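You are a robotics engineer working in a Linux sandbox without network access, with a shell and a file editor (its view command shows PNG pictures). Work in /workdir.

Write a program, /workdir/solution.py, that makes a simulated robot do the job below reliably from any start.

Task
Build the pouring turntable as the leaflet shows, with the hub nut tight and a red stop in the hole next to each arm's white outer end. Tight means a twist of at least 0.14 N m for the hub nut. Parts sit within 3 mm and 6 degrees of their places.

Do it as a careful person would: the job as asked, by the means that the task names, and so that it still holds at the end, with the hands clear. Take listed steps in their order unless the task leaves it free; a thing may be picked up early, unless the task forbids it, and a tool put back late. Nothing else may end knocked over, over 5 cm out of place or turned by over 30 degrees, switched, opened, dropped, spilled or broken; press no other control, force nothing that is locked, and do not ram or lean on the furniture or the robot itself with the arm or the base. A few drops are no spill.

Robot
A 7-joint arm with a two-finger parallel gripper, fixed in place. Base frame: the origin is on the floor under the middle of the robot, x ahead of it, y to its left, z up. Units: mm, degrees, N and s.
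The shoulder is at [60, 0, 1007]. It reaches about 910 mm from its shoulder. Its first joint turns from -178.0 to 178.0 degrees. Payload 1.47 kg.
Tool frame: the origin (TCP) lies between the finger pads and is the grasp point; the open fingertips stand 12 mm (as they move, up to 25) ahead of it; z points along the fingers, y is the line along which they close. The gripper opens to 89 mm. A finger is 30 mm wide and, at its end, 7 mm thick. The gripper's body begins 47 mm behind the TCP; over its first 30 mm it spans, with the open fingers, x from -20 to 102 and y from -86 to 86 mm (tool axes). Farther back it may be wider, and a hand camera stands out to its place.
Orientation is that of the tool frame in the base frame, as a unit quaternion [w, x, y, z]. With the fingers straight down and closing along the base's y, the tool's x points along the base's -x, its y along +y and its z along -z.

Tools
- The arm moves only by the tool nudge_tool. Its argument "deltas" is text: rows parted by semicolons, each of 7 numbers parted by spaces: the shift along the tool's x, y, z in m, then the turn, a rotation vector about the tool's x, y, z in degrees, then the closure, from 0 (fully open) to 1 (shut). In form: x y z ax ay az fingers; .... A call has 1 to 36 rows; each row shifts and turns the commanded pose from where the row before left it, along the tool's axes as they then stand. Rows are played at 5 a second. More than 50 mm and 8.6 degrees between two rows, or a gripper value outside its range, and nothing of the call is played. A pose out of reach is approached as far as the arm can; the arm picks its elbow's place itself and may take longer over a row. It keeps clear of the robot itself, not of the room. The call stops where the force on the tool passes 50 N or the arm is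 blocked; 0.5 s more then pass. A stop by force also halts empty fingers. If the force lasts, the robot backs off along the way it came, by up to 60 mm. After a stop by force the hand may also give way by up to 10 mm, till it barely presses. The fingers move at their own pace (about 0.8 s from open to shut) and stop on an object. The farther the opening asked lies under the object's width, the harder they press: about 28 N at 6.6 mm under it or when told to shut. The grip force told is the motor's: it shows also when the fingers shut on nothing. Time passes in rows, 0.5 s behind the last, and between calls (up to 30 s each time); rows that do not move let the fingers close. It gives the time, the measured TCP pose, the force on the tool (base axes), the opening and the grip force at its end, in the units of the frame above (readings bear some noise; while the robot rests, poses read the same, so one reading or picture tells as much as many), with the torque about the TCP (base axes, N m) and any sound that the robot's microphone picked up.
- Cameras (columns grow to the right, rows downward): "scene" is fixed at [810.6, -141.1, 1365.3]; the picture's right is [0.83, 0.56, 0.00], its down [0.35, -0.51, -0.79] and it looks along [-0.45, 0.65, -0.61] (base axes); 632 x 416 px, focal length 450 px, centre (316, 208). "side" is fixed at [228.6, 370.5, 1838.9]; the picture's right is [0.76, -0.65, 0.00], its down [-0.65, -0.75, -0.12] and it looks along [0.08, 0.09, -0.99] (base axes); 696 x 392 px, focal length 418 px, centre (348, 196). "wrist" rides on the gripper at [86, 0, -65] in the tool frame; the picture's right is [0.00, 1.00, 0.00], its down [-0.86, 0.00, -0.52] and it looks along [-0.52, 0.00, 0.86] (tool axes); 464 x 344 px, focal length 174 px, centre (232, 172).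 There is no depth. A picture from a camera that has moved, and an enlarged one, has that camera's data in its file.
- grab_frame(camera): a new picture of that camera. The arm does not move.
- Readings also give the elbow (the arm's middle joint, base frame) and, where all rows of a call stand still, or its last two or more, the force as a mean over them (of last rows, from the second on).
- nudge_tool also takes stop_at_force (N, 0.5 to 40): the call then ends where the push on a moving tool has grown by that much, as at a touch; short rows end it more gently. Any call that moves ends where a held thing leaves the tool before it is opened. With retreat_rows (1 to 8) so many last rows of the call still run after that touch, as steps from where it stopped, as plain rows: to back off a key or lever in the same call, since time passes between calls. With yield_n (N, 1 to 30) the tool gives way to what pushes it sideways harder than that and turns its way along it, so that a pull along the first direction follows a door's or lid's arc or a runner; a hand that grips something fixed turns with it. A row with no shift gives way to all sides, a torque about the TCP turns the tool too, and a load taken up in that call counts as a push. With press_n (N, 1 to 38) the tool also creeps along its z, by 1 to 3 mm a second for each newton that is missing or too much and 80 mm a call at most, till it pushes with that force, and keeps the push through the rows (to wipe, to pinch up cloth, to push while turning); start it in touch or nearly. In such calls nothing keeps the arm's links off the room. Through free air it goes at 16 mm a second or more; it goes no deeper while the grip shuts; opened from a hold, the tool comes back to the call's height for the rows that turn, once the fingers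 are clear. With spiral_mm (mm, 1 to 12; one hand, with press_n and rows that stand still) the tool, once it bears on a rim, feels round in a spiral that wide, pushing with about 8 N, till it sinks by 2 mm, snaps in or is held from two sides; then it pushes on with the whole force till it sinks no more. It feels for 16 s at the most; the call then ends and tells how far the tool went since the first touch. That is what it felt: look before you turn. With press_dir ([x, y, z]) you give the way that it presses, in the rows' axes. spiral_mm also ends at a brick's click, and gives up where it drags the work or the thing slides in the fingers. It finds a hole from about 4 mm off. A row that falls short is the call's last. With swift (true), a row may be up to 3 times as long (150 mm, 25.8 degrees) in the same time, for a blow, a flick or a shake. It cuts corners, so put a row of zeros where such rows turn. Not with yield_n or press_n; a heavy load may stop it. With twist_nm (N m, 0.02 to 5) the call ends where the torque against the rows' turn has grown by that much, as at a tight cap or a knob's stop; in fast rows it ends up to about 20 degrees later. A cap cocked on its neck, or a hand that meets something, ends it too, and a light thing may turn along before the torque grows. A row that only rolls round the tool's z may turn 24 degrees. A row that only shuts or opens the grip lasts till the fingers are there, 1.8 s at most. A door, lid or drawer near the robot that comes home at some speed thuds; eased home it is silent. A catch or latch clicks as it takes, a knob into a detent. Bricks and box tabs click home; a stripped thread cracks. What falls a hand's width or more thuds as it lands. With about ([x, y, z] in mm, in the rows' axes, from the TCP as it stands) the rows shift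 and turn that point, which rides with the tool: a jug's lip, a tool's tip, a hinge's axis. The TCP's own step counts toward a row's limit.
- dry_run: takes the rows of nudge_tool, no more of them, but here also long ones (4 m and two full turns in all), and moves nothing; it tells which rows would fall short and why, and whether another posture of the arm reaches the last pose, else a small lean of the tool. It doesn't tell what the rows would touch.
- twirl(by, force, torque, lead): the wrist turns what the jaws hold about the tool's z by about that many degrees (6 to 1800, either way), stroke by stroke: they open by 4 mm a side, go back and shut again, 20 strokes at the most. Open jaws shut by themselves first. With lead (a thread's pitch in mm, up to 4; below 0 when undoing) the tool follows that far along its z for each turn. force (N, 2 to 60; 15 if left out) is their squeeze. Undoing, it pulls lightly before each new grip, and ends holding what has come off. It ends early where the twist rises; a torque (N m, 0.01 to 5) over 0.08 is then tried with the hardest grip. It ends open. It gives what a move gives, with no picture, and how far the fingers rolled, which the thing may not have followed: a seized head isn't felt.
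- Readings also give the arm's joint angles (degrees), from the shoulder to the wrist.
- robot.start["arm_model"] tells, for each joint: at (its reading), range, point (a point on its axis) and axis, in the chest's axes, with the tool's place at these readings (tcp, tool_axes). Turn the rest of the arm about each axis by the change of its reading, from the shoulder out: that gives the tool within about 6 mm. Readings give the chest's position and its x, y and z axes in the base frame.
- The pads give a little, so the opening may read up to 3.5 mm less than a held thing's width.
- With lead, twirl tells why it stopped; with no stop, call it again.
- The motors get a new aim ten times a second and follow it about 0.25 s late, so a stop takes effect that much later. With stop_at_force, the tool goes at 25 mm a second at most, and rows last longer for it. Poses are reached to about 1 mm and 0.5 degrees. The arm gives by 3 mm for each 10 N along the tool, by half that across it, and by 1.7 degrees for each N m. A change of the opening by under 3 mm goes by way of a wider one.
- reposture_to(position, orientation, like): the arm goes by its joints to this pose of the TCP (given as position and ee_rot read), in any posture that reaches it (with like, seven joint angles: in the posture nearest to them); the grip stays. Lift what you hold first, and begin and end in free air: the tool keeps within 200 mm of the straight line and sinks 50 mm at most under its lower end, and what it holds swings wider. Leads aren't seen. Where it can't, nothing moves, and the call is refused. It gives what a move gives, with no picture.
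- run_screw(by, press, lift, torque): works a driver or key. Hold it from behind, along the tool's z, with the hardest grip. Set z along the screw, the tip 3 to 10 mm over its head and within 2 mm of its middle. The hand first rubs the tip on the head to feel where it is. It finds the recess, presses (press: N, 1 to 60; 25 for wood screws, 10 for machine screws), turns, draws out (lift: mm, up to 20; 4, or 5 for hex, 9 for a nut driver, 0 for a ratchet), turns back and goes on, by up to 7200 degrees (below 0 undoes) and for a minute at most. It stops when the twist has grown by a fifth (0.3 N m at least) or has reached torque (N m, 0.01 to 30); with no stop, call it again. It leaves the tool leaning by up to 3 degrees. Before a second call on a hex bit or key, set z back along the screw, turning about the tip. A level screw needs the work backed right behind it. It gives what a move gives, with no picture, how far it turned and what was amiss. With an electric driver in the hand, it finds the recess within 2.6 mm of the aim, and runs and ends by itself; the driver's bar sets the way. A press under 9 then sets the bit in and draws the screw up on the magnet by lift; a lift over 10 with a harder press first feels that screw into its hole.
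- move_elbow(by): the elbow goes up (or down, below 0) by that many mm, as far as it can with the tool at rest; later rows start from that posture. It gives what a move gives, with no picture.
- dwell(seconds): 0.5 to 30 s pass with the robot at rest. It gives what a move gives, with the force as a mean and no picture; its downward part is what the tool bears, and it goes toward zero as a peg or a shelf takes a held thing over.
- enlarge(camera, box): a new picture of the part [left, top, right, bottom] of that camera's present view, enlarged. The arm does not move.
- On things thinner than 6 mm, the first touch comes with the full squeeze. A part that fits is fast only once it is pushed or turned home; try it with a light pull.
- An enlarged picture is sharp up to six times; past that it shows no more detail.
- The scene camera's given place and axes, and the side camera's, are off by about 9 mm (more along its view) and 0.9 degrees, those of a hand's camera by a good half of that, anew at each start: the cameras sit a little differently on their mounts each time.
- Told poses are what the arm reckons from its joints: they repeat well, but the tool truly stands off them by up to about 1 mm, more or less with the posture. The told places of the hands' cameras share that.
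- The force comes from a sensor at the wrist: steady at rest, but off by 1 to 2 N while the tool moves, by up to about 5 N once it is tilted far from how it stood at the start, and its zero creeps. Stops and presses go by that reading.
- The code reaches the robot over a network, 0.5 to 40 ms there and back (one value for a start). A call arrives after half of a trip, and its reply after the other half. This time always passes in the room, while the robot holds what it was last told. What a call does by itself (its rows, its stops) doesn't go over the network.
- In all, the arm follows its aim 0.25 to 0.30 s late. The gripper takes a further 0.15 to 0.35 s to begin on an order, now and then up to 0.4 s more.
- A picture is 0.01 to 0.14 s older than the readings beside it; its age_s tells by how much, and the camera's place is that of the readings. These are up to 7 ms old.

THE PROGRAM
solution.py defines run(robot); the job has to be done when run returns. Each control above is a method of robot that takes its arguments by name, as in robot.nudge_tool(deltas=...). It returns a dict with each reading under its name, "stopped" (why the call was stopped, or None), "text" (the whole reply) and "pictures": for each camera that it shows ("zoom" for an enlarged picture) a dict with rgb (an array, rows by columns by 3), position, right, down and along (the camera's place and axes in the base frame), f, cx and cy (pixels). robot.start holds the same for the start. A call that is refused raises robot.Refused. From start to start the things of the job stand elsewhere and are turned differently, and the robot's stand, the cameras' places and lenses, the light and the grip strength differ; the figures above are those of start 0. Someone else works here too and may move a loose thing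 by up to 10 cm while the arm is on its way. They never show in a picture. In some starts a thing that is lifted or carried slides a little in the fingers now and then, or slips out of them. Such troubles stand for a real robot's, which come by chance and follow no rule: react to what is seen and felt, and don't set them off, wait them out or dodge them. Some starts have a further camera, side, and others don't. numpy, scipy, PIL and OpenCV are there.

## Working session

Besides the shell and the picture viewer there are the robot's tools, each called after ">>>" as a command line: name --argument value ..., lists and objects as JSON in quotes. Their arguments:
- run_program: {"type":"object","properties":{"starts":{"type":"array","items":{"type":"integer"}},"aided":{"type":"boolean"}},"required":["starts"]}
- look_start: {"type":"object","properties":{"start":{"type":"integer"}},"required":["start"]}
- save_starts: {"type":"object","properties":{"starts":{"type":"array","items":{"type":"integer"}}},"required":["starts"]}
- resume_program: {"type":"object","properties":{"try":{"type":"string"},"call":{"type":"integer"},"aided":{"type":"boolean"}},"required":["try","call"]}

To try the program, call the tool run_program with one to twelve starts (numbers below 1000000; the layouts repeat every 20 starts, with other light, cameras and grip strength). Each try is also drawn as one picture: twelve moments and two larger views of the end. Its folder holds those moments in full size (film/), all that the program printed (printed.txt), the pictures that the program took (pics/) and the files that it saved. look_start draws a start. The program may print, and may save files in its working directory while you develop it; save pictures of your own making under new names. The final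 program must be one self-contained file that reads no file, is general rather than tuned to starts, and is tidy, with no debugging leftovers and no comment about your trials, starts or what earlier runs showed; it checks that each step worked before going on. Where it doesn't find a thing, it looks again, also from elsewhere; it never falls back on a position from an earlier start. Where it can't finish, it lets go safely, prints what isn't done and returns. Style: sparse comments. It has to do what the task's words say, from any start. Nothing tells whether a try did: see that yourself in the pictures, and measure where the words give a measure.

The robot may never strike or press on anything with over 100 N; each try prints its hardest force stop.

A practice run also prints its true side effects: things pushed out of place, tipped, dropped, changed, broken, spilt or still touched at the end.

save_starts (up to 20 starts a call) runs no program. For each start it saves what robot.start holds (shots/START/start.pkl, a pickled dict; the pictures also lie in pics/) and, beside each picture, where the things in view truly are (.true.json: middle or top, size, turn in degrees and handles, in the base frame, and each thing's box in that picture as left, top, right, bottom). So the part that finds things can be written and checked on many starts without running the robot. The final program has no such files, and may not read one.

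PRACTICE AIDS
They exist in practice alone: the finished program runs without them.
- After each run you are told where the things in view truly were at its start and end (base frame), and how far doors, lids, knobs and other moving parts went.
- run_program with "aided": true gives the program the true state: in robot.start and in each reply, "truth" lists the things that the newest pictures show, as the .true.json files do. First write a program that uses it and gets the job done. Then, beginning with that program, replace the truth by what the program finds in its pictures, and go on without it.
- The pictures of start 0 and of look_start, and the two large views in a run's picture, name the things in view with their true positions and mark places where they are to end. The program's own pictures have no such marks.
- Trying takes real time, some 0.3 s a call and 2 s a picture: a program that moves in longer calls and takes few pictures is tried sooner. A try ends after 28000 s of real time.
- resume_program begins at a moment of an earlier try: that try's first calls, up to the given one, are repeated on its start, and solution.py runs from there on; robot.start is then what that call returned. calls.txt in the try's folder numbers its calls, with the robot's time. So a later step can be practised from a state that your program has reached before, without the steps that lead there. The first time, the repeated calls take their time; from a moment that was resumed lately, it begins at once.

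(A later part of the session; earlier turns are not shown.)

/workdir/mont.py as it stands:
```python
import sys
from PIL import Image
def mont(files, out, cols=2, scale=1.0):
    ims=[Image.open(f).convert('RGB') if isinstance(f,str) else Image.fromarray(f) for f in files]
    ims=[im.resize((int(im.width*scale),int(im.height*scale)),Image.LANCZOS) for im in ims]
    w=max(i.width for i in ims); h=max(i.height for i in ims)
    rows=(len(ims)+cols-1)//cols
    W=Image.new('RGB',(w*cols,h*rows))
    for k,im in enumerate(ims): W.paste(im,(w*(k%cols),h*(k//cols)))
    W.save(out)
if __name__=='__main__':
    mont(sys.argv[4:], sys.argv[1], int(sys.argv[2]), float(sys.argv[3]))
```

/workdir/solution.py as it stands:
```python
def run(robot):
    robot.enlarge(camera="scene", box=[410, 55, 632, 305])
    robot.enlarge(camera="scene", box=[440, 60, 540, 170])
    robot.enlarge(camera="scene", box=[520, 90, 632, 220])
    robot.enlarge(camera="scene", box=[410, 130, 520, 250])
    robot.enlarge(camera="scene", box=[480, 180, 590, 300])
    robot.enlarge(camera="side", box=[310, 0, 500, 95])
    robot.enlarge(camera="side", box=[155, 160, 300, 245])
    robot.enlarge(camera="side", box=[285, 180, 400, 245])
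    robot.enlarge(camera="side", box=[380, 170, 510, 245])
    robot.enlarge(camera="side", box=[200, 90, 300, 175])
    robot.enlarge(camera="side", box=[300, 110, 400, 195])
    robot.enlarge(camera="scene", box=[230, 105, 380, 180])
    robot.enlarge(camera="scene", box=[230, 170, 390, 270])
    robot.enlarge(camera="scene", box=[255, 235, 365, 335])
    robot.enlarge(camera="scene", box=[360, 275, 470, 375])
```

```bash
mkdir -p /workdir/dev && cd /workdir/dev && cat > lib0.py <<'EOF'
import time, pickle
import numpy as np
from scipy.spatial.transform import Rotation as Rot

def quat_R(q):
    return Rot.from_quat([q[1], q[2], q[3], q[0]]).as_matrix()

def tool_R(yaw, tilt=0.0):
    a, t = np.radians(yaw), np.radians(tilt)
    o = np.array([np.cos(a), np.sin(a), 0.0]); up = np.array([0, 0, 1.0])
    x = np.cos(t) * o + np.sin(t) * up
    z = np.sin(t) * o - np.cos(t) * up
    return np.column_stack([x, np.cross(z, x), z])

class Arm:
    def __init__(s, robot):
        s.r = robot; s.take(robot.start); s.grip = 0.0; s.log = []
        s.cp, s.cR = s.p.copy(), s.R.copy()
    def take(s, rep):
        s.rep = rep
        s.p = np.array(rep["position"], float); s.R = quat_R(rep["ee_rot"])
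        return rep
    def rows(s, poses, grip, step=45, turn=8):
        p, R = s.p, s.R
        out = []
        for P, Q in poses:
            rv = Rot.from_matrix(R.T @ Q).as_rotvec()
            n = int(max(1, np.ceil(np.linalg.norm(P - p) / step), np.ceil(np.degrees(np.linalg.norm(rv)) / turn)))
            Rk = R
            for k in range(n):
                d = Rk.T @ (P - p) / n / 1000
                out.append("%.6f %.6f %.6f %.4f %.4f %.4f %.4f" % (*d, *np.degrees(rv / n), grip))
                Rk = Rk @ Rot.from_rotvec(rv / n).as_matrix()
            p, R = P, Q
        return out
    def go(s, P, R=None, grip=None, step=45, turn=8, **kw):
        R = s.R if R is None else R
        if grip is not None: s.grip = grip
        rows = s.rows([(np.array(P, float), R)], s.grip, step, turn)
        for i in range(0, len(rows), 36):
            t=time.time()
            s.take(s.r.nudge_tool(deltas=";".join(rows[i:i + 36]), **kw))
        e = np.degrees(Rot.from_matrix(R.T @ s.R).magnitude())
        print("go", np.round(P, 1), "err", np.round(s.p - P, 1), round(e, 2), "F", s.rep["contact_force"], "open", s.rep["opening"], "q", s.rep["joint angles"], s.rep["stopped"], "t", s.rep['clock'], "%.1fs" % (time.time() - t), list(s.rep.get("pictures", {})))
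        return s.rep
    def pic(s, tag, box=None, cam="wrist"):
        t=time.time()
        rep = s.r.grab_frame(camera=cam) if box is None else s.r.enlarge(camera=cam, box=list(box))
        pic = list(rep["pictures"].values())[0]
        s.log.append(dict(tag=tag, cam=cam, box=box, pic=pic, p=s.p, R=s.R, opening=s.rep["opening"], truth=rep.get("truth")))
        print("pic", tag, "%.1fs" % (time.time() - t))
        return pic
    def save(s):
        pickle.dump(s.log, open("log.pkl", "wb"))
EOF
cat > e1.py <<'EOF'
def run(robot):
    a = Arm(robot)
    print(robot.start["truth"][:2])
    a.go([300, 300, 1100], tool_R(120))
    print(a.rep["text"]); print({k: v for k, v in a.rep.items() if k not in ("text", "pictures","truth")})
    a.go([330, 400, 1100], tool_R(50, 31))
    a.pic("high")
    rep = robot.grab_frame(camera="wrist")
    print({k: v for k, v in rep.items() if k not in ("pictures","truth")})
    a.pic("z", [0, 0, 232, 172]); a.pic("z", [232, 0, 464, 172])
    for g in (0, 0.25, 0.5, 0.7, 0.8, 0.9, 1):
        a.go(a.p, grip=g)
        a.go(a.p, grip=g)
        a.pic("fingers%g" % g, [116, 172, 348, 344])
    a.go([390, 540, 900], tool_R(50, 31), grip=0)
    a.pic("base")
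    a.save()
EOF
cat lib0.py e1.py > ../solution.py
```

```text
(no output)
```

>>> run_program --starts '[0]' --aided true

```text
start 0: the program ran to its end; ended at 21 s after 29 calls; force stops 0; side effects: none; picture: runs/003_start0/film.png
truly, at the start (base frame, mm): ball cage middle [662.0, 341.0, 749.0], turned 61.0 degrees; steel ball middle [580.0, 197.0, 750.0], turned -174.0 degrees; steel ball middle [493.0, 412.0, 750.0], turned 31.0 degrees; steel ball middle [499.0, 282.0, 750.0], turned 57.0 degrees; steel ball middle [411.0, 280.0, 750.0], turned 170.0 degrees; steel ball middle [554.0, 513.0, 750.0], turned -17.0 degrees; steel ball middle [365.0, 342.0, 750.0], turned 60.0 degrees; turntable platter middle [233.0, 778.0, 756.0], turned -45.0 degrees; turntable arm middle [-34.0, 724.0, 748.0], turned 145.0 degrees; canvas stop middle [179.0, 465.0, 747.0], turned -103.0 degrees; turntable arm middle [94.0, 677.0, 748.0], turned 45.0 degrees; canvas stop middle [262.0, 511.0, 758.0], turned 12.0 degrees; turntable arm middle [113.0, 602.0, 748.0], turned -127.0 degrees; canvas stop middle [281.0, 443.0, 760.0], turned -45.0 degrees; turntable arm middle [176.0, 595.0, 748.0], turned 45.0 degrees; canvas stop middle [357.0, 434.0, 749.0], turned 135.0 degrees
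truly, at the end (base frame, mm): ball cage middle [662.0, 341.0, 749.0], turned 61.0 degrees; steel ball middle [580.0, 197.0, 750.0], turned -174.0 degrees; steel ball middle [493.0, 412.0, 750.0], turned 31.0 degrees; steel ball middle [499.0, 282.0, 750.0], turned 57.0 degrees; steel ball middle [411.0, 280.0, 750.0], turned 170.0 degrees; steel ball middle [554.0, 513.0, 750.0], turned -17.0 degrees; steel ball middle [365.0, 342.0, 750.0], turned 60.0 degrees; turntable platter middle [233.0, 778.0, 756.0], turned -45.0 degrees; turntable arm middle [-34.0, 724.0, 748.0], turned 145.0 degrees; canvas stop middle [179.0, 465.0, 747.0], turned -103.0 degrees; turntable arm middle [94.0, 677.0, 748.0], turned 45.0 degrees; canvas stop middle [262.0, 511.0, 758.0], turned 12.0 degrees; turntable arm middle [113.0, 602.0, 748.0], turned -127.0 degrees; canvas stop middle [281.0, 443.0, 760.0], turned -45.0 degrees; turntable arm middle [176.0, 595.0, 748.0], turned 45.0 degrees; canvas stop middle [357.0, 434.0, 749.0], turned 135.0 degrees
, 0.0, 0.0], [0.0, 1.0, 0.0], [0.0, 0.0, 1.0]]}
go [ 330  400 1100] err [ 1.2 -1.1  0. ] 0.29 F [0.7, -0.2, -0.2] open 88.9 q [40.6, -22.3, 14.3, 128.3, 3.8, 42.7, 3.4] None t 4.9 2.4s []
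pic high 0.8s
{'stopped': None, 'text': 'taken', 'taken': ''}
pic z 0.5s
pic z 0.5s
go [ 331.2  398.9 1100. ] err [-0.9  0.7 -0.2] 0.49 F [0.2, 0.3, 0.1] open 88.9 q [40.8, -22.3, 14.1, 128.5, 4.3, 42.5, 3.2] None t 5.8 0.7s []
go [ 330.3  399.6 1099.8] err [0.1 0.  0. ] 0.0 F [0.5, 0.0, 0.2] open 88.9 q [40.8, -22.3, 14.1, 128.5, 4.3, 42.5, 3.2] None t 6.6 1.4s []
pic fingers0 0.7s
go [ 330.4  399.6 1099.8] err [0. 0. 0.] 0.0 F [0.1, 0.1, 0.2] open 66.9 q [40.8, -22.3, 14.1, 128.5, 4.3, 42.5, 3.2] None t 7.8 1.2s []
go [ 330.4  399.6 1099.8] err [0. 0. 0.] 0.0 F [0.5, 0.0, 0.2] open 66.9 q [40.8, -22.3, 14.1, 128.5, 4.3, 42.5, 3.2] None t 8.6 0.6s []
pic fingers0.25 0.7s
go [ 330.4  399.6 1099.8] err [0. 0. 0.] 0.0 F [0.3, 0.3, 0.3] open 44.8 q [40.8, -22.3, 14.1, 128.5, 4.3, 42.5, 3.2] None t 10.0 1.1s []
go [ 330.4  399.6 1099.8] err [0. 0. 0.] 0.0 F [0.0, 0.0, 0.1] open 44.8 q [40.8, -22.3, 14.1, 128.5, 4.3, 42.5, 3.2] None t 10.8 0.8s []
pic fingers0.5 0.8s
go [ 330.4  399.6 1099.8] err [0. 0. 0.] 0.0 F [0.2, 0.0, 0.4] open 27.0 q [40.8, -22.3, 14.1, 128.5, 4.3, 42.5, 3.2] None t 12.0 0.8s []
go [ 330.4  399.6 1099.8] err [0. 0. 0.] 0.0 F [0.4, 0.2, 0.4] open 27.0 q [40.8, -22.3, 14.1, 128.5, 4.3, 42.5, 3.2] None t 12.8 1.1s []
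pic fingers0.7 0.6s
go [ 330.4  399.6 1099.8] err [0. 0. 0.] 0.0 F [0.3, 0.1, 0.3] open 17.9 q [40.8, -22.3, 14.1, 128.5, 4.3, 42.5, 3.2] None t 13.9 1.3s []
go [ 330.4  399.6 1099.8] err [0. 0. 0.] 0.0 F [0.2, 0.3, 0.3] open 17.9 q [40.8, -22.3, 14.1, 128.5, 4.3, 42.5, 3.2] None t 14.7 0.8s []
pic fingers0.8 0.7s
go [ 330.4  399.6 1099.8] err [0. 0. 0.] 0.0 F [0.6, -0.1, 0.5] open 8.0 q [40.8, -22.3, 14.1, 128.5, 4.3, 42.5, 3.2] None t 15.9 1.0s []
go [ 330.4  399.6 1099.8] err [0. 0. 0.] 0.0 F [0.2, -0.1, 0.2] open 8.0 q [40.8, -22.3, 14.1, 128.5, 4.3, 42.5, 3.2] None t 16.7 1.0s []
pic fingers0.9 0.7s
go [ 330.4  399.6 1099.8] err [0. 0. 0.] 0.0 F [0.4, 0.2, 0.3] open 0.0 q [40.8, -22.3, 14.1, 128.5, 4.3, 42.5, 3.2] None t 17.9 1.1s []
go [ 330.4  399.6 1099.8] err [0. 0. 0.] 0.0 F [0.2, 0.2, 0.1] open 0.0 q [40.8, -22.3, 14.1, 128.5, 4.3, 42.5, 3.2] None t 18.7 1.3s []
pic fingers1 0.6s
go [390 540 900] err [ 1.3 -1.1  0. ] 0.34 F [-0.2, -0.6, -0.3] open 88.9 q [45.4, 20.4, 13.0, 114.8, -29.5, 16.5, 32.8] None t 20.5 2.1s []
pic base 0.8s
```

```bash
cd /workdir; D=$(ls -d runs/* | tail -1); ls $D $D/pics; cat $D/printed.txt
```

```text
runs/003_start0:
calls.txt
film
film.png
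log.pkl
pics
printed.txt
solution.py

runs/003_start0/pics:
000_scene.json
000_scene.png
000_side.json
000_side.png
000_wrist.json
000_wrist.png
003_wrist.json
003_wrist.png
004_wrist.json
004_wrist.png
005_zoom.json
005_zoom.png
006_zoom.json
006_zoom.png
010_zoom.json
010_zoom.png
013_zoom.json
013_zoom.png
016_zoom.json
016_zoom.png
020_zoom.json
020_zoom.png
023_zoom.json
023_zoom.png
026_zoom.json
026_zoom.png
030_zoom.json
030_zoom.png
032_wrist.json
032_wrist.png
[{'name': 'ball cage', 'centre': [662.0, 341.0, 749.0], 'size': [163.0, 144.0, 16.0], 'yaw': 61.0, 'tilt': 0, 'foot_top_z': [741.0, 757.0]}, {'name': 'steel ball', 'centre': [580.0, 197.0, 750.0], 'size': [19.0, 19.0, 19.0], 'yaw': -174.0, 'tilt': 0, 'foot_top_z': [741.0, 760.0]}]
go [ 300  300 1100] err [-0.7  0.1 -0.3] 0.38 F [0.0, 0.1, 0.2] open 88.9 q [53.0, -18.1, -1.2, 113.5, -0.6, 84.4, -68.2] None t 2.3 2.5s []
clock: 2.3
position: [299.3, 300.1, 1099.7]
ee_rot: [0.003, 0.499, 0.866, 0.001]
contact_force: [0.0, 0.1, 0.2]
ft_torque: [0.0, 0.01, 0.0]
opening: 88.9
finger_force: 0.1
joint angles: [53.0, -18.1, -1.2, 113.5, -0.6, 84.4, -68.2]
elbow: [35.9, -33.0, 1301.9]
joints allow a turn about the tool's z of: [280.0, -110.0]
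chest position: [-0.1, -0.0, 1006.9]
chest axes: [[1.0, 0.0, 0.0], [0.0, 1.0, 0.0], [0.0, 0.0, 1.0]]
{'stopped': None, 'clock': 2.3, 'position': [299.3, 300.1, 1099.7], 'ee_rot': [0.003, 0.499, 0.866, 0.001], 'contact_force': [0.0, 0.1, 0.2], 'ft_torque': [0.0, 0.01, 0.0], 'opening': 88.9, 'finger_force': 0.1, 'joint angles': [53.0, -18.1, -1.2, 113.5, -0.6, 84.4, -68.2], 'elbow': [35.9, -33.0, 1301.9], "joints allow a turn about the tool's z of": [280.0, -110.0], 'chest position': [-0.1, -0.0, 1006.9], 'chest axes': [[1.0, 0.0, 0.0], [0.0, 1.0, 0.0], [0.0, 0.0, 1.0]]}
go [ 330  400 1100] err [ 1.2 -1.1  0. ] 0.29 F [0.7, -0.2, -0.2] open 88.9 q [40.6, -22.3, 14.3, 128.3, 3.8, 42.7, 3.4] None t 4.9 2.4s []
pic high 0.8s
{'stopped': None, 'text': 'taken', 'taken': ''}
pic z 0.5s
pic z 0.5s
go [ 331.2  398.9 1100. ] err [-0.9  0.7 -0.2] 0.49 F [0.2, 0.3, 0.1] open 88.9 q [40.8, -22.3, 14.1, 128.5, 4.3, 42.5, 3.2] None t 5.8 0.7s []
go [ 330.3  399.6 1099.8] err [0.1 0.  0. ] 0.0 F [0.5, 0.0, 0.2] open 88.9 q [40.8, -22.3, 14.1, 128.5, 4.3, 42.5, 3.2] None t 6.6 1.4s []
pic fingers0 0.7s
go [ 330.4  399.6 1099.8] err [0. 0. 0.] 0.0 F [0.1, 0.1, 0.2] open 66.9 q [40.8, -22.3, 14.1, 128.5, 4.3, 42.5, 3.2] None t 7.8 1.2s []
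go [ 330.4  399.6 1099.8] err [0. 0. 0.] 0.0 F [0.5, 0.0, 0.2] open 66.9 q [40.8, -22.3, 14.1, 128.5, 4.3, 42.5, 3.2] None t 8.6 0.6s []
pic fingers0.25 0.7s
go [ 330.4  399.6 1099.8] err [0. 0. 0.] 0.0 F [0.3, 0.3, 0.3] open 44.8 q [40.8, -22.3, 14.1, 128.5, 4.3, 42.5, 3.2] None t 10.0 1.1s []
go [ 330.4  399.6 1099.8] err [0. 0. 0.] 0.0 F [0.0, 0.0, 0.1] open 44.8 q [40.8, -22.3, 14.1, 128.5, 4.3, 42.5, 3.2] None t 10.8 0.8s []
pic fingers0.5 0.8s
go [ 330.4  399.6 1099.8] err [0. 0. 0.] 0.0 F [0.2, 0.0, 0.4] open 27.0 q [40.8, -22.3, 14.1, 128.5, 4.3, 42.5, 3.2] None t 12.0 0.8s []
go [ 330.4  399.6 1099.8] err [0. 0. 0.] 0.0 F [0.4, 0.2, 0.4] open 27.0 q [40.8, -22.3, 14.1, 128.5, 4.3, 42.5, 3.2] None t 12.8 1.1s []
pic fingers0.7 0.6s
go [ 330.4  399.6 1099.8] err [0. 0. 0.] 0.0 F [0.3, 0.1, 0.3] open 17.9 q [40.8, -22.3, 14.1, 128.5, 4.3, 42.5, 3.2] None t 13.9 1.3s []
go [ 330.4  399.6 1099.8] err [0. 0. 0.] 0.0 F [0.2, 0.3, 0.3] open 17.9 q [40.8, -22.3, 14.1, 128.5, 4.3, 42.5, 3.2] None t 14.7 0.8s []
pic fingers0.8 0.7s
go [ 330.4  399.6 1099.8] err [0. 0. 0.] 0.0 F [0.6, -0.1, 0.5] open 8.0 q [40.8, -22.3, 14.1, 128.5, 4.3, 42.5, 3.2] None t 15.9 1.0s []
go [ 330.4  399.6 1099.8] err [0. 0. 0.] 0.0 F [0.2, -0.1, 0.2] open 8.0 q [40.8, -22.3, 14.1, 128.5, 4.3, 42.5, 3.2] None t 16.7 1.0s []
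pic fingers0.9 0.7s
go [ 330.4  399.6 1099.8] err [0. 0. 0.] 0.0 F [0.4, 0.2, 0.3] open 0.0 q [40.8, -22.3, 14.1, 128.5, 4.3, 42.5, 3.2] None t 17.9 1.1s []
go [ 330.4  399.6 1099.8] err [0. 0. 0.] 0.0 F [0.2, 0.2, 0.1] open 0.0 q [40.8, -22.3, 14.1, 128.5, 4.3, 42.5, 3.2] None t 18.7 1.3s []
pic fingers1 0.6s
go [390 540 900] err [ 1.3 -1.1  0. ] 0.34 F [-0.2, -0.6, -0.3] open 88.9 q [45.4, 20.4, 13.0, 114.8, -29.5, 16.5, 32.8] None t 20.5 2.1s []
pic base 0.8s
```

```bash
cd /workdir; P=runs/003_start0/pics; python3 mont.py /tmp/a.png 3 1.2 $P/003_wrist.png $P/005_zoom.png $P/006_zoom.png $P/010_zoom.png $P/016_zoom.png $P/023_zoom.png $P/030_zoom.png $P/032_wrist.png; cat $P/005_zoom.json; echo; cat $P/004_wrist.json; echo; cat $P/003_wrist.json;  echo; cat $P/010_zoom.json
```

```text
{"position": [357.6, 431.1, 1200.1], "right": [0.7661, -0.6428, 0.0003], "down": [-0.6427, -0.766, 0.0072], "along": [-0.0044, -0.0057, -1.0], "f": 347.1, "cx": 464.0, "cy": 344.0, "age_s": 0.046}
{"position": [357.7, 431.0, 1200.1], "right": [0.766, -0.6429, 0.0003], "down": [-0.6429, -0.7659, 0.0074], "along": [-0.0045, -0.0058, -1.0], "f": 173.6, "cx": 232.0, "cy": 172.0, "age_s": 0.039}
{"position": [357.8, 431.0, 1200.2], "right": [0.7658, -0.6431, 0.0002], "down": [-0.6431, -0.7657, 0.0073], "along": [-0.0045, -0.0057, -1.0], "f": 173.6, "cx": 232.0, "cy": 172.0, "age_s": 0.042}
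{"position": [357.9, 430.9, 1200.4], "right": [0.7656, -0.6432, -0.0081], "down": [-0.6432, -0.7656, 0.0049], "along": [-0.0093, 0.0014, -1.0], "f": 347.1, "cx": 232.0, "cy": 0.0, "age_s": 0.027}
```

View /tmp/a.png

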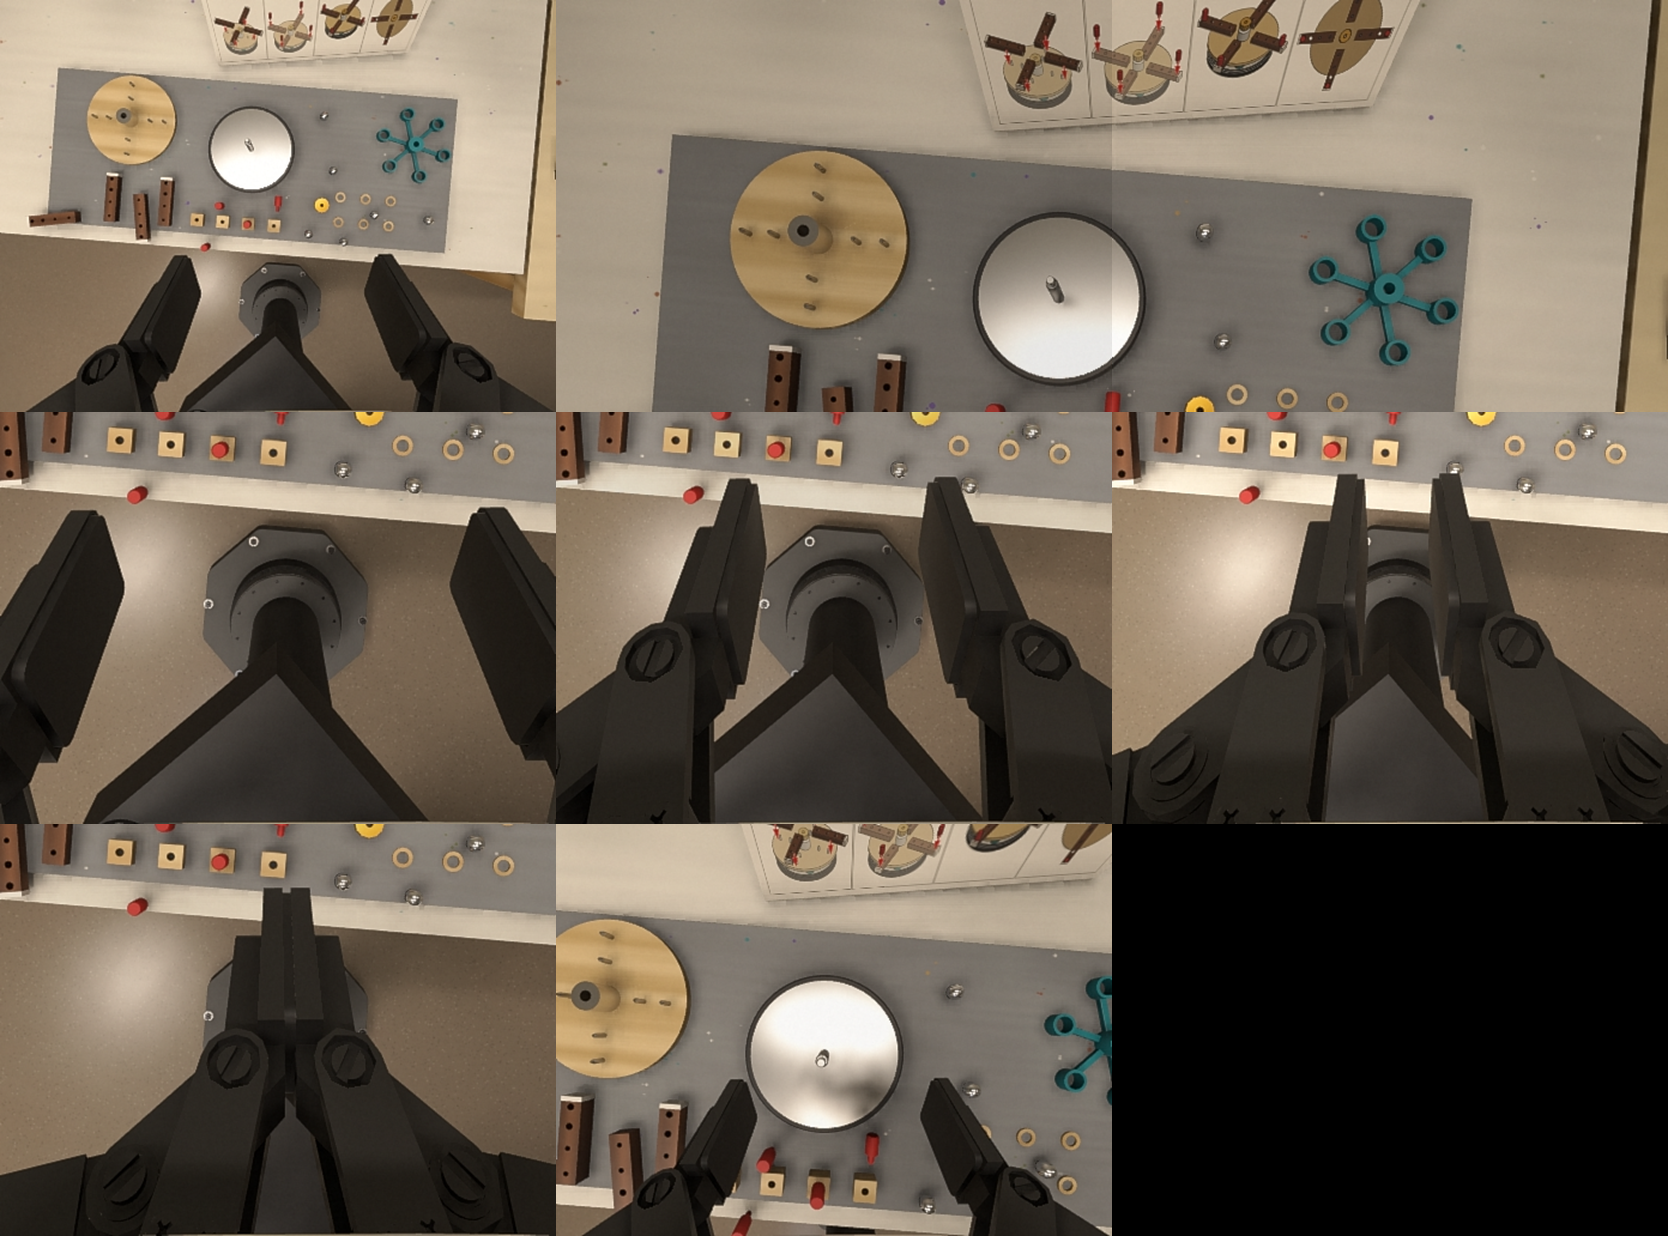

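```bash
cd /workdir/dev && python3 - <<'EOF'
s=open('lib0.py').read()
s=s.replace('''        p, R = s.p, s.R
        out = []''','''        p, R = s.cp, s.cR
        out = []''')
s=s.replace('''turn=8, **kw):
        R = s.R if R is None else R''','''turn=8, rest=2, **kw):
        R = s.cR if R is None else R''')
s=s.replace('''        for i in range(0, len(rows), 36):''','''        rows += ["0 0 0 0 0 0 %.4f" % s.grip] * rest
        s.cp, s.cR = np.array(P, float), R
        for i in range(0, len(rows), 36):''')
s=s.replace('''        print("go", np.round(P, 1)''','''        if s.rep["stopped"]: s.cp, s.cR = s.p, s.R
        log("go", np.round(P, 1)''')
s=s.replace('''        print("pic", tag''','''        log("pic", tag''')
s=s.replace('''class Arm:''','''def log(*a):
    with open("log.txt", "a") as f: print(*a, file=f)

CAM = np.array([86.0, 0, -65.0])
CAMR = np.array([[0, 1, 0], [-0.857, 0, -0.515], [-0.515, 0, 0.857]]).T

class Arm:
    def zoom(s, tag, X, rad):
        c = CAMR.T @ (s.R.T @ (np.array(X, float) - s.p) - CAM)
        u, v = 232 + 173.6 * c[0] / c[2], 172 + 173.6 * c[1] / c[2]
        h = max(173.6 * rad / c[2], 172 / 6); w = h * 464 / 344
        h = min(h, 172); w = min(w, 232)
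        u = np.clip(u, w, 464 - w); v = np.clip(v, h, 344 - h)
        return s.pic(tag, [int(u - w), int(v - h), int(u + w), int(v + h)])
    def view(s, X, yaw, tilt, dist, off=0):
        R = tool_R(yaw, tilt)
        d = R @ CAMR @ np.array([0, np.sin(np.radians(off)), np.cos(np.radians(off))])
        s.go(np.array(X, float) - dist * d - R @ CAM, R)''')
open('lib0.py','w').write(s)
EOF
cat > e2.py <<'EOF'
def run(robot):
    a = Arm(robot)
    a.go([300, 300, 1100], tool_R(120), rest=0)
    for k in range(3): a.go(a.cp, rest=0)
    a.go([330, 400, 1100], tool_R(50, 31), rest=3)
    for k in range(2): a.go(a.cp, rest=0)
    B = np.array([383, 567, 765.])
    for yaw, tilt, dist, off in [(50, 31, 420, 0), (50, 31, 250, 0), (50, 0, 250, 0), (140, 0, 250, 0), (200, 0, 250, -5), (140, 20, 330, -10), (-40, 0, 250, 0), (-100, 0, 250, -5), (-40, 25, 330, -10), (50, 45, 250, -10), (50, 10, 200, 0)]:
        a.view(B, yaw, tilt, dist, off)
        a.pic("calfull")
        a.zoom("base", B, 110)
        a.zoom("spindle", B + [0, 0, 35], 45)
    things = [("cage", [662, 341, 750], 95), ("nut", [412, 360, 750], 28), ("ball", [493, 412, 750], 20), ("lying", [357, 434, 749], 28),
              ("stop", [262, 511, 758], 28), ("held", [281, 443, 760], 32), ("arm", [176, 595, 750], 60), ("platter", [233, 778, 756], 105)]
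    for name, X, rad in things:
        az = np.degrees(np.arctan2(X[1], X[0] - 60))
        far = name in ("platter", "cage")
        for dy, tilt, dist in ([(0, 31, 230), (-50, 45, 230), (50, 45, 230), (0, 60, 230)] if far else [(0, 31, 180), (-80, 0, 180), (80, 0, 180), (0, -10, 170)]):
            a.view(X, az + dy, tilt, dist)
            a.zoom(name, X, rad)
            if far: a.zoom(name + "hub", X, 35)
        a.go(a.cp + [0, 0, 50])
    a.go([500, 480, 900], tool_R(45), grip=1)
    a.go([500, 480, 790])
    for g in (1, 0.75, 0.6, 0.4, 0):
        a.go([500, 480, 775], grip=g, rest=4)
        a.go([500, 480, 745], step=2, stop_at_force=3, rest=0)
        log(a.rep["text"])
        a.go(a.cp, rest=3)
    a.go([500, 480, 900])
    a.save()
EOF
cat lib0.py e2.py > ../solution.py
```

```text
(no output)
```

>>> run_program --starts '[0]'

```text
start 0: the program ran to its end; ended at 180 s after 149 calls; force stops 1, the hardest at 53 N; side effects: none; picture: runs/004_start0/film.png
truly, at the start (base frame, mm): ball cage middle [662.0, 341.0, 749.0], turned 61.0 degrees; steel ball middle [580.0, 197.0, 750.0], turned -174.0 degrees; steel ball middle [493.0, 412.0, 750.0], turned 31.0 degrees; steel ball middle [499.0, 282.0, 750.0], turned 57.0 degrees; steel ball middle [411.0, 280.0, 750.0], turned 170.0 degrees; steel ball middle [554.0, 513.0, 750.0], turned -17.0 degrees; steel ball middle [365.0, 342.0, 750.0], turned 60.0 degrees; turntable platter middle [233.0, 778.0, 756.0], turned -45.0 degrees; turntable arm middle [-34.0, 724.0, 748.0], turned 145.0 degrees; canvas stop middle [179.0, 465.0, 747.0], turned -103.0 degrees; turntable arm middle [94.0, 677.0, 748.0], turned 45.0 degrees; canvas stop middle [262.0, 511.0, 758.0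], turned 12.0 degrees; turntable arm middle [113.0, 602.0, 748.0], turned -127.0 degrees; canvas stop middle [281.0, 443.0, 760.0], turned -45.0 degrees; turntable arm middle [176.0, 595.0, 748.0], turned 45.0 degrees; canvas stop middle [357.0, 434.0, 749.0], turned 135.0 degrees
truly, at the end (base frame, mm): ball cage middle [662.0, 341.0, 749.0], turned 61.0 degrees; steel ball middle [580.0, 197.0, 750.0], turned -174.0 degrees; steel ball middle [493.0, 445.0, 750.0], turned -9.0 degrees; steel ball middle [499.0, 282.0, 750.0], turned 57.0 degrees; steel ball middle [411.0, 280.0, 750.0], turned 170.0 degrees; steel ball middle [554.0, 513.0, 750.0], turned -17.0 degrees; steel ball middle [365.0, 342.0, 750.0], turned 60.0 degrees; turntable platter middle [233.0, 778.0, 756.0], turned -45.0 degrees; turntable arm middle [-34.0, 724.0, 748.0], turned 145.0 degrees; canvas stop middle [179.0, 465.0, 747.0], turned -103.0 degrees; turntable arm middle [94.0, 677.0, 748.0], turned 45.0 degrees; canvas stop middle [262.0, 511.0, 758.0], turned 12.0 degrees; turntable arm middle [113.0, 602.0, 748.0], turned -127.0 degrees; canvas stop middle [281.0, 443.0, 760.0], turned -49.0 degrees; turntable arm middle [176.0, 595.0, 748.0], turned 45.0 degrees; canvas stop middle [357.0, 435.0, 749.0], turned 135.0 degrees
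```

```bash
cd /workdir; D=$(ls -d runs/* | tail -1); grep -v ^pic $D/log.txt | grep -v -e ^chest -e ^elbow -e ^joint -e ^ee_rot -e ^ft_t -e ^clock | cut -c1-175 | sed -e 's/open 88.9//' | awk 'NR<20 || NR>58'
```

```text
go [ 300  300 1100] err [-0.7  0.1 -0.3] 0.38 F [0.0, 0.1, 0.2]  q [53.0, -18.1, -1.2, 113.5, -0.6, 84.4, -68.2] None t 2.3 2.4s []
go [ 300.  300. 1100.] err [-0.4 -0.3 -0.2] 0.26 F [0.0, 0.2, -0.1]  q [52.9, -18.2, -1.3, 113.6, -0.3, 84.3, -68.3] None t 3.1 0.7s []
go [ 300.  300. 1100.] err [-0.4 -0.3 -0.1] 0.26 F [-0.1, 0.4, 0.3]  q [52.9, -18.2, -1.3, 113.6, -0.3, 84.3, -68.3] None t 3.9 0.6s []
go [ 300.  300. 1100.] err [-0.4 -0.3 -0.2] 0.26 F [-0.2, 0.2, -0.1]  q [52.9, -18.2, -1.3, 113.6, -0.3, 84.3, -68.3] None t 4.6 0.7s []
go [ 330  400 1100] err [-0.4  0.3  0.2] 0.13 F [0.3, 0.0, 0.3]  q [40.5, -22.3, 14.6, 128.4, 3.8, 42.5, 3.4] None t 7.8 4.3s []
go [ 330.  400. 1100.] err [-0.4  0.3  0.2] 0.14 F [0.1, -0.1, 0.3]  q [40.5, -22.3, 14.6, 128.4, 3.8, 42.6, 3.4] None t 8.6 2.8s []
go [ 330.  400. 1100.] err [-0.4  0.3  0.2] 0.14 F [0.2, -0.3, 0.0]  q [40.5, -22.3, 14.6, 128.4, 3.8, 42.6, 3.4] None t 9.4 1.9s []
go [ 357.1  536.2 1084.9] err [ 0.4  0.1 -0.5] 0.2 F [0.3, 0.0, -0.1]  q [39.4, 4.8, 24.2, 104.1, -13.0, 42.0, 20.3] None t 11.1 3.3s []
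go [357.1 536.2 915. ] err [-0.2 -0.2 -0.4] 0.28 F [0.0, 0.0, 0.0]  q [43.3, 16.0, 17.9, 118.3, -32.3, 18.4, 37.4] None t 13.0 3.0s []
go [410.5 599.7 914.2] err [-0.3 -0.7 -0. ] 0.3 F [0.6, -0.1, 0.2]  q [51.6, 55.0, 19.6, 44.9, -16.3, 82.0, 15.3] None t 14.9 3.6s []
go [350.3 594.5 914.2] err [-0.3 -0.2 -0.1] 0.26 F [0.0, -0.1, -0.2]  q [43.9, 46.8, 34.9, 64.5, -25.7, 75.9, -64.0] None t 18.4 7.3s []
go [360.8 558.9 924.7] err [-0.  -0.4 -0.3] 0.18 F [0.0, -0.1, 0.1]  q [31.8, 43.2, 46.2, 74.4, -30.8, 74.8, -122.0] None t 21.1 4.1s []
go [ 423.5  533.1 1004.4] err [-0.1 -0.7  0.1] 0.21 F [0.1, 0.3, -0.1]  q [24.5, 42.4, 42.6, 62.3, -7.6, 81.0, -80.9] None t 23.8 5.9s []
go [415.7 539.5 914.2] err [-0.  -0.4 -0. ] 0.35 F [0.2, -0.3, -0.2]  q [52.5, 38.1, 6.3, 72.0, -4.4, 70.2, 99.1] None t 29.5 11.3s []
go [378.9 543.8 924.7] err [ 0.2 -0.5 -0.3] 0.12 F [0.3, 0.1, -0.3]  q [62.1, 33.9, -3.5, 77.1, 2.0, 69.1, 158.5] None t 32.1 5.4s []
go [326.7 614.2 998.9] err [ 16.4 -24.1 -25. ] 21.24 F [0.5, 0.1, 0.1]  q [71.2, 61.0, -4.2, 22.4, -11.7, 104.9, 126.7] None t 34.4 4.2s []
go [308.1 477.8 886.6] err [-31.4   6.7 -39.7] 20.91 F [0.2, 0.2, 0.1]  q [77.8, 11.9, -9.0, 132.6, -109.7, 22.5, 144.8] None t 38.0 2.6s []
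go [381.9 565.7 872.7] err [ -6.3 -21.2 -33.8] 21.11 F [0.0, 0.2, 0.1]  q [40.6, 31.2, 21.2, 103.8, -17.9, 32.4, 41.4] None t 40.1 1.6s []
go [627.  321.2 880. ] err [-101.3  -85.9  -82.6] 21.19 F [0.1, 0.0, -0.2]  q [42.6, 20.5, -22.7, 140.0, -36.6, -13.8, 53.8] None t 42.8 1.8s []
go [500 480 900] err [ -6.4 -95.3 -59.8] 28.65 F [0.1, 0.0, 0.1] open 0.0 q [13.1, 68.7, 67.3, 57.7, 126.4, -71.9, -136.2] None t 157.8 6.4s []
go [500 480 790] err [  0.7 -71.9  -7.9] 29.67 F [0.1, -0.6, 4.3] open 0.0 q [17.1, 75.6, 66.0, 52.5, 122.7, -67.3, -136.6] stopped in row 4: the force on the tool passed its 
go [500 480 775] err [  0.4 -44.    7.6] 0.26 F [0.3, -1.1, 9.1] open 0.0 q [30.4, 83.0, 69.8, 26.7, 119.4, -74.9, -145.0] None t 160.4 12.1s []
go [500 480 745] err [  0.9 -43.8  37.9] 0.38 F [0.3, -0.2, 1.9] open 0.0 q [30.6, 83.4, 71.2, 25.9, 118.2, -75.3, -145.2] stopped in row 3: the force on the tool changed by a
position: [500.9, 436.2, 782.9]
contact_force: [0.3, -0.2, 1.9]
opening: 0.0
finger_force: 22.0
stops so far: 1, the hardest at 53 N
stopped in row 3: the force on the tool changed by as much as was asked; the commanded pose now lies on the row's line, as far along as the tool got
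go [500.9 436.2 782.9] err [-0.5 -0.2  0.1] 0.58 F [0.4, -0.1, 1.0] open 0.0 q [30.7, 83.2, 70.6, 26.3, 118.3, -75.4, -144.8] None t 162.9 12.1s []
go [500 480 775] err [ -0.3 -42.5   6.8] 0.58 F [0.4, -0.1, 0.0] open 22.0 q [30.7, 83.2, 70.6, 26.5, 118.2, -75.1, -144.8] None t 164.2 10.5s []
go [500 480 745] err [ -0.1 -43.4  24.9] 0.58 F [0.1, -0.4, 0.6] open 22.0 q [28.4, 83.4, 70.9, 31.3, 117.1, -73.2, -142.7] stopped in row 8: the force on the tool changed by 
position: [499.9, 436.6, 769.9]
contact_force: [0.1, -0.4, 0.6]
opening: 22.0
finger_force: 1.3
stops so far: 1, the hardest at 53 N
stopped in row 8: the force on the tool changed by as much as was asked; the commanded pose now lies on the row's line, as far along as the tool got
go [499.9 436.6 769.9] err [0.1 0.3 0. ] 0.16 F [0.3, -0.4, 0.3] open 22.0 q [28.4, 83.4, 70.9, 31.3, 117.1, -73.1, -142.7] None t 167.7 12.3s []
go [500 480 775] err [ -0.7 -40.8  -3.9] 0.25 F [0.0, 0.3, 1.5] open 36.1 q [30.3, 84.2, 71.8, 27.7, 116.4, -74.1, -144.1] None t 169.0 9.7s []
go [500 480 745] err [ -0.9 -41.3  26.1] 0.16 F [-0.3, -0.1, 1.1] open 36.1 q [30.6, 84.5, 72.4, 26.8, 115.9, -74.5, -144.4] stopped in row 3: the force on the tool changed by
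position: [499.1, 438.7, 771.1]
contact_force: [-0.3, -0.1, 1.1]
opening: 36.1
finger_force: 0.0
stops so far: 1, the hardest at 53 N
stopped in row 3: the force on the tool changed by as much as was asked; the commanded pose now lies on the row's line, as far along as the tool got
go [499.1 438.7 771.1] err [ 0.3  0.  -0.1] 0.11 F [-0.3, 0.4, 1.2] open 36.1 q [30.6, 84.5, 72.4, 26.8, 115.9, -74.5, -144.4] None t 171.5 11.7s []
go [500 480 775] err [ -0.9 -39.9  -4. ] 0.34 F [0.2, 0.2, 0.2] open 52.8 q [30.2, 85.1, 75.9, 27.8, 112.2, -75.0, -143.3] None t 172.3 5.7s []
go [500 480 745] err [ -1.3 -40.   26. ] 0.2 F [-0.3, -0.5, 1.0] open 52.8 q [30.0, 85.0, 75.8, 28.2, 112.2, -75.0, -143.0] stopped in row 3: the force on the tool changed by 
position: [498.7, 440.0, 771.0]
contact_force: [-0.3, -0.5, 1.0]
opening: 52.8
finger_force: 0.1
stops so far: 1, the hardest at 53 N
stopped in row 3: the force on the tool changed by as much as was asked; the commanded pose now lies on the row's line, as far along as the tool got
go [498.7 440.  771. ] err [0.3 0.  0. ] 0.11 F [-0.2, -0.1, 0.6] open 52.8 q [30.0, 85.0, 75.8, 28.2, 112.2, -74.9, -143.1] None t 174.8 11.0s []
go [500 480 775] err [ -2.1 -38.1  -3.9] 0.16 F [0.3, -0.2, 0.0]  q [30.6, 85.2, 76.1, 27.3, 111.9, -75.1, -143.2] None t 175.8 3.7s []
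go [500 480 745] err [ -2.4 -38.3  20.3] 0.11 F [-0.3, -0.5, 1.0]  q [29.9, 85.6, 76.7, 28.6, 110.9, -74.6, -142.6] stopped in row 5: the force on the tool changed by
position: [497.6, 441.7, 765.3]
contact_force: [-0.3, -0.5, 1.0]
opening: 88.9
finger_force: 0.1
stops so far: 1, the hardest at 53 N
stopped in row 5: the force on the tool changed by as much as was asked; the commanded pose now lies on the row's line, as far along as the tool got
go [497.6 441.7 765.3] err [ 0.2 -0.1  0.1] 0.16 F [-0.1, -0.1, 0.8]  q [30.0, 85.6, 76.7, 28.6, 110.9, -74.6, -142.5] None t 178.7 13.8s []
go [500 480 900] err [  -3.4  -36.7 -123.9] 0.2 F [0.2, -0.1, 0.0]  q [31.2, 85.6, 79.7, 26.1, 108.5, -76.6, -143.2] None t 179.7 4.5s []
```

```bash
cd /workdir; python3 - <<'EOF'
import pickle,sys
from mont import mont
L=pickle.load(open('runs/004_start0/log.pkl','rb'))
print([(i,l['tag']) for i,l in enumerate(L)][33:])
mont([L[i]['pic']['rgb'] for i in (4,5,7,8,11,14,20,23)],'/tmp/a.png',4,1.0)
mont([l['pic']['rgb'] for l in L[33:]],'/tmp/b.png',7,0.55)
EOF
```

```text
[(33, 'cage'), (34, 'cagehub'), (35, 'cage'), (36, 'cagehub'), (37, 'cage'), (38, 'cagehub'), (39, 'cage'), (40, 'cagehub'), (41, 'nut'), (42, 'nut'), (43, 'nut'), (44, 'nut'), (45, 'ball'), (46, 'ball'), (47, 'ball'), (48, 'ball'), (49, 'lying'), (50, 'lying'), (51, 'lying'), (52, 'lying'), (53, 'stop'), (54, 'stop'), (55, 'stop'), (56, 'stop'), (57, 'held'), (58, 'held'), (59, 'held'), (60, 'held'), (61, 'arm'), (62, 'arm'), (63, 'arm'), (64, 'arm'), (65, 'platter'), (66, 'platterhub'), (67, 'platter'), (68, 'platterhub'), (69, 'platter'), (70, 'platterhub'), (71, 'platter'), (72, 'platterhub')]
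```

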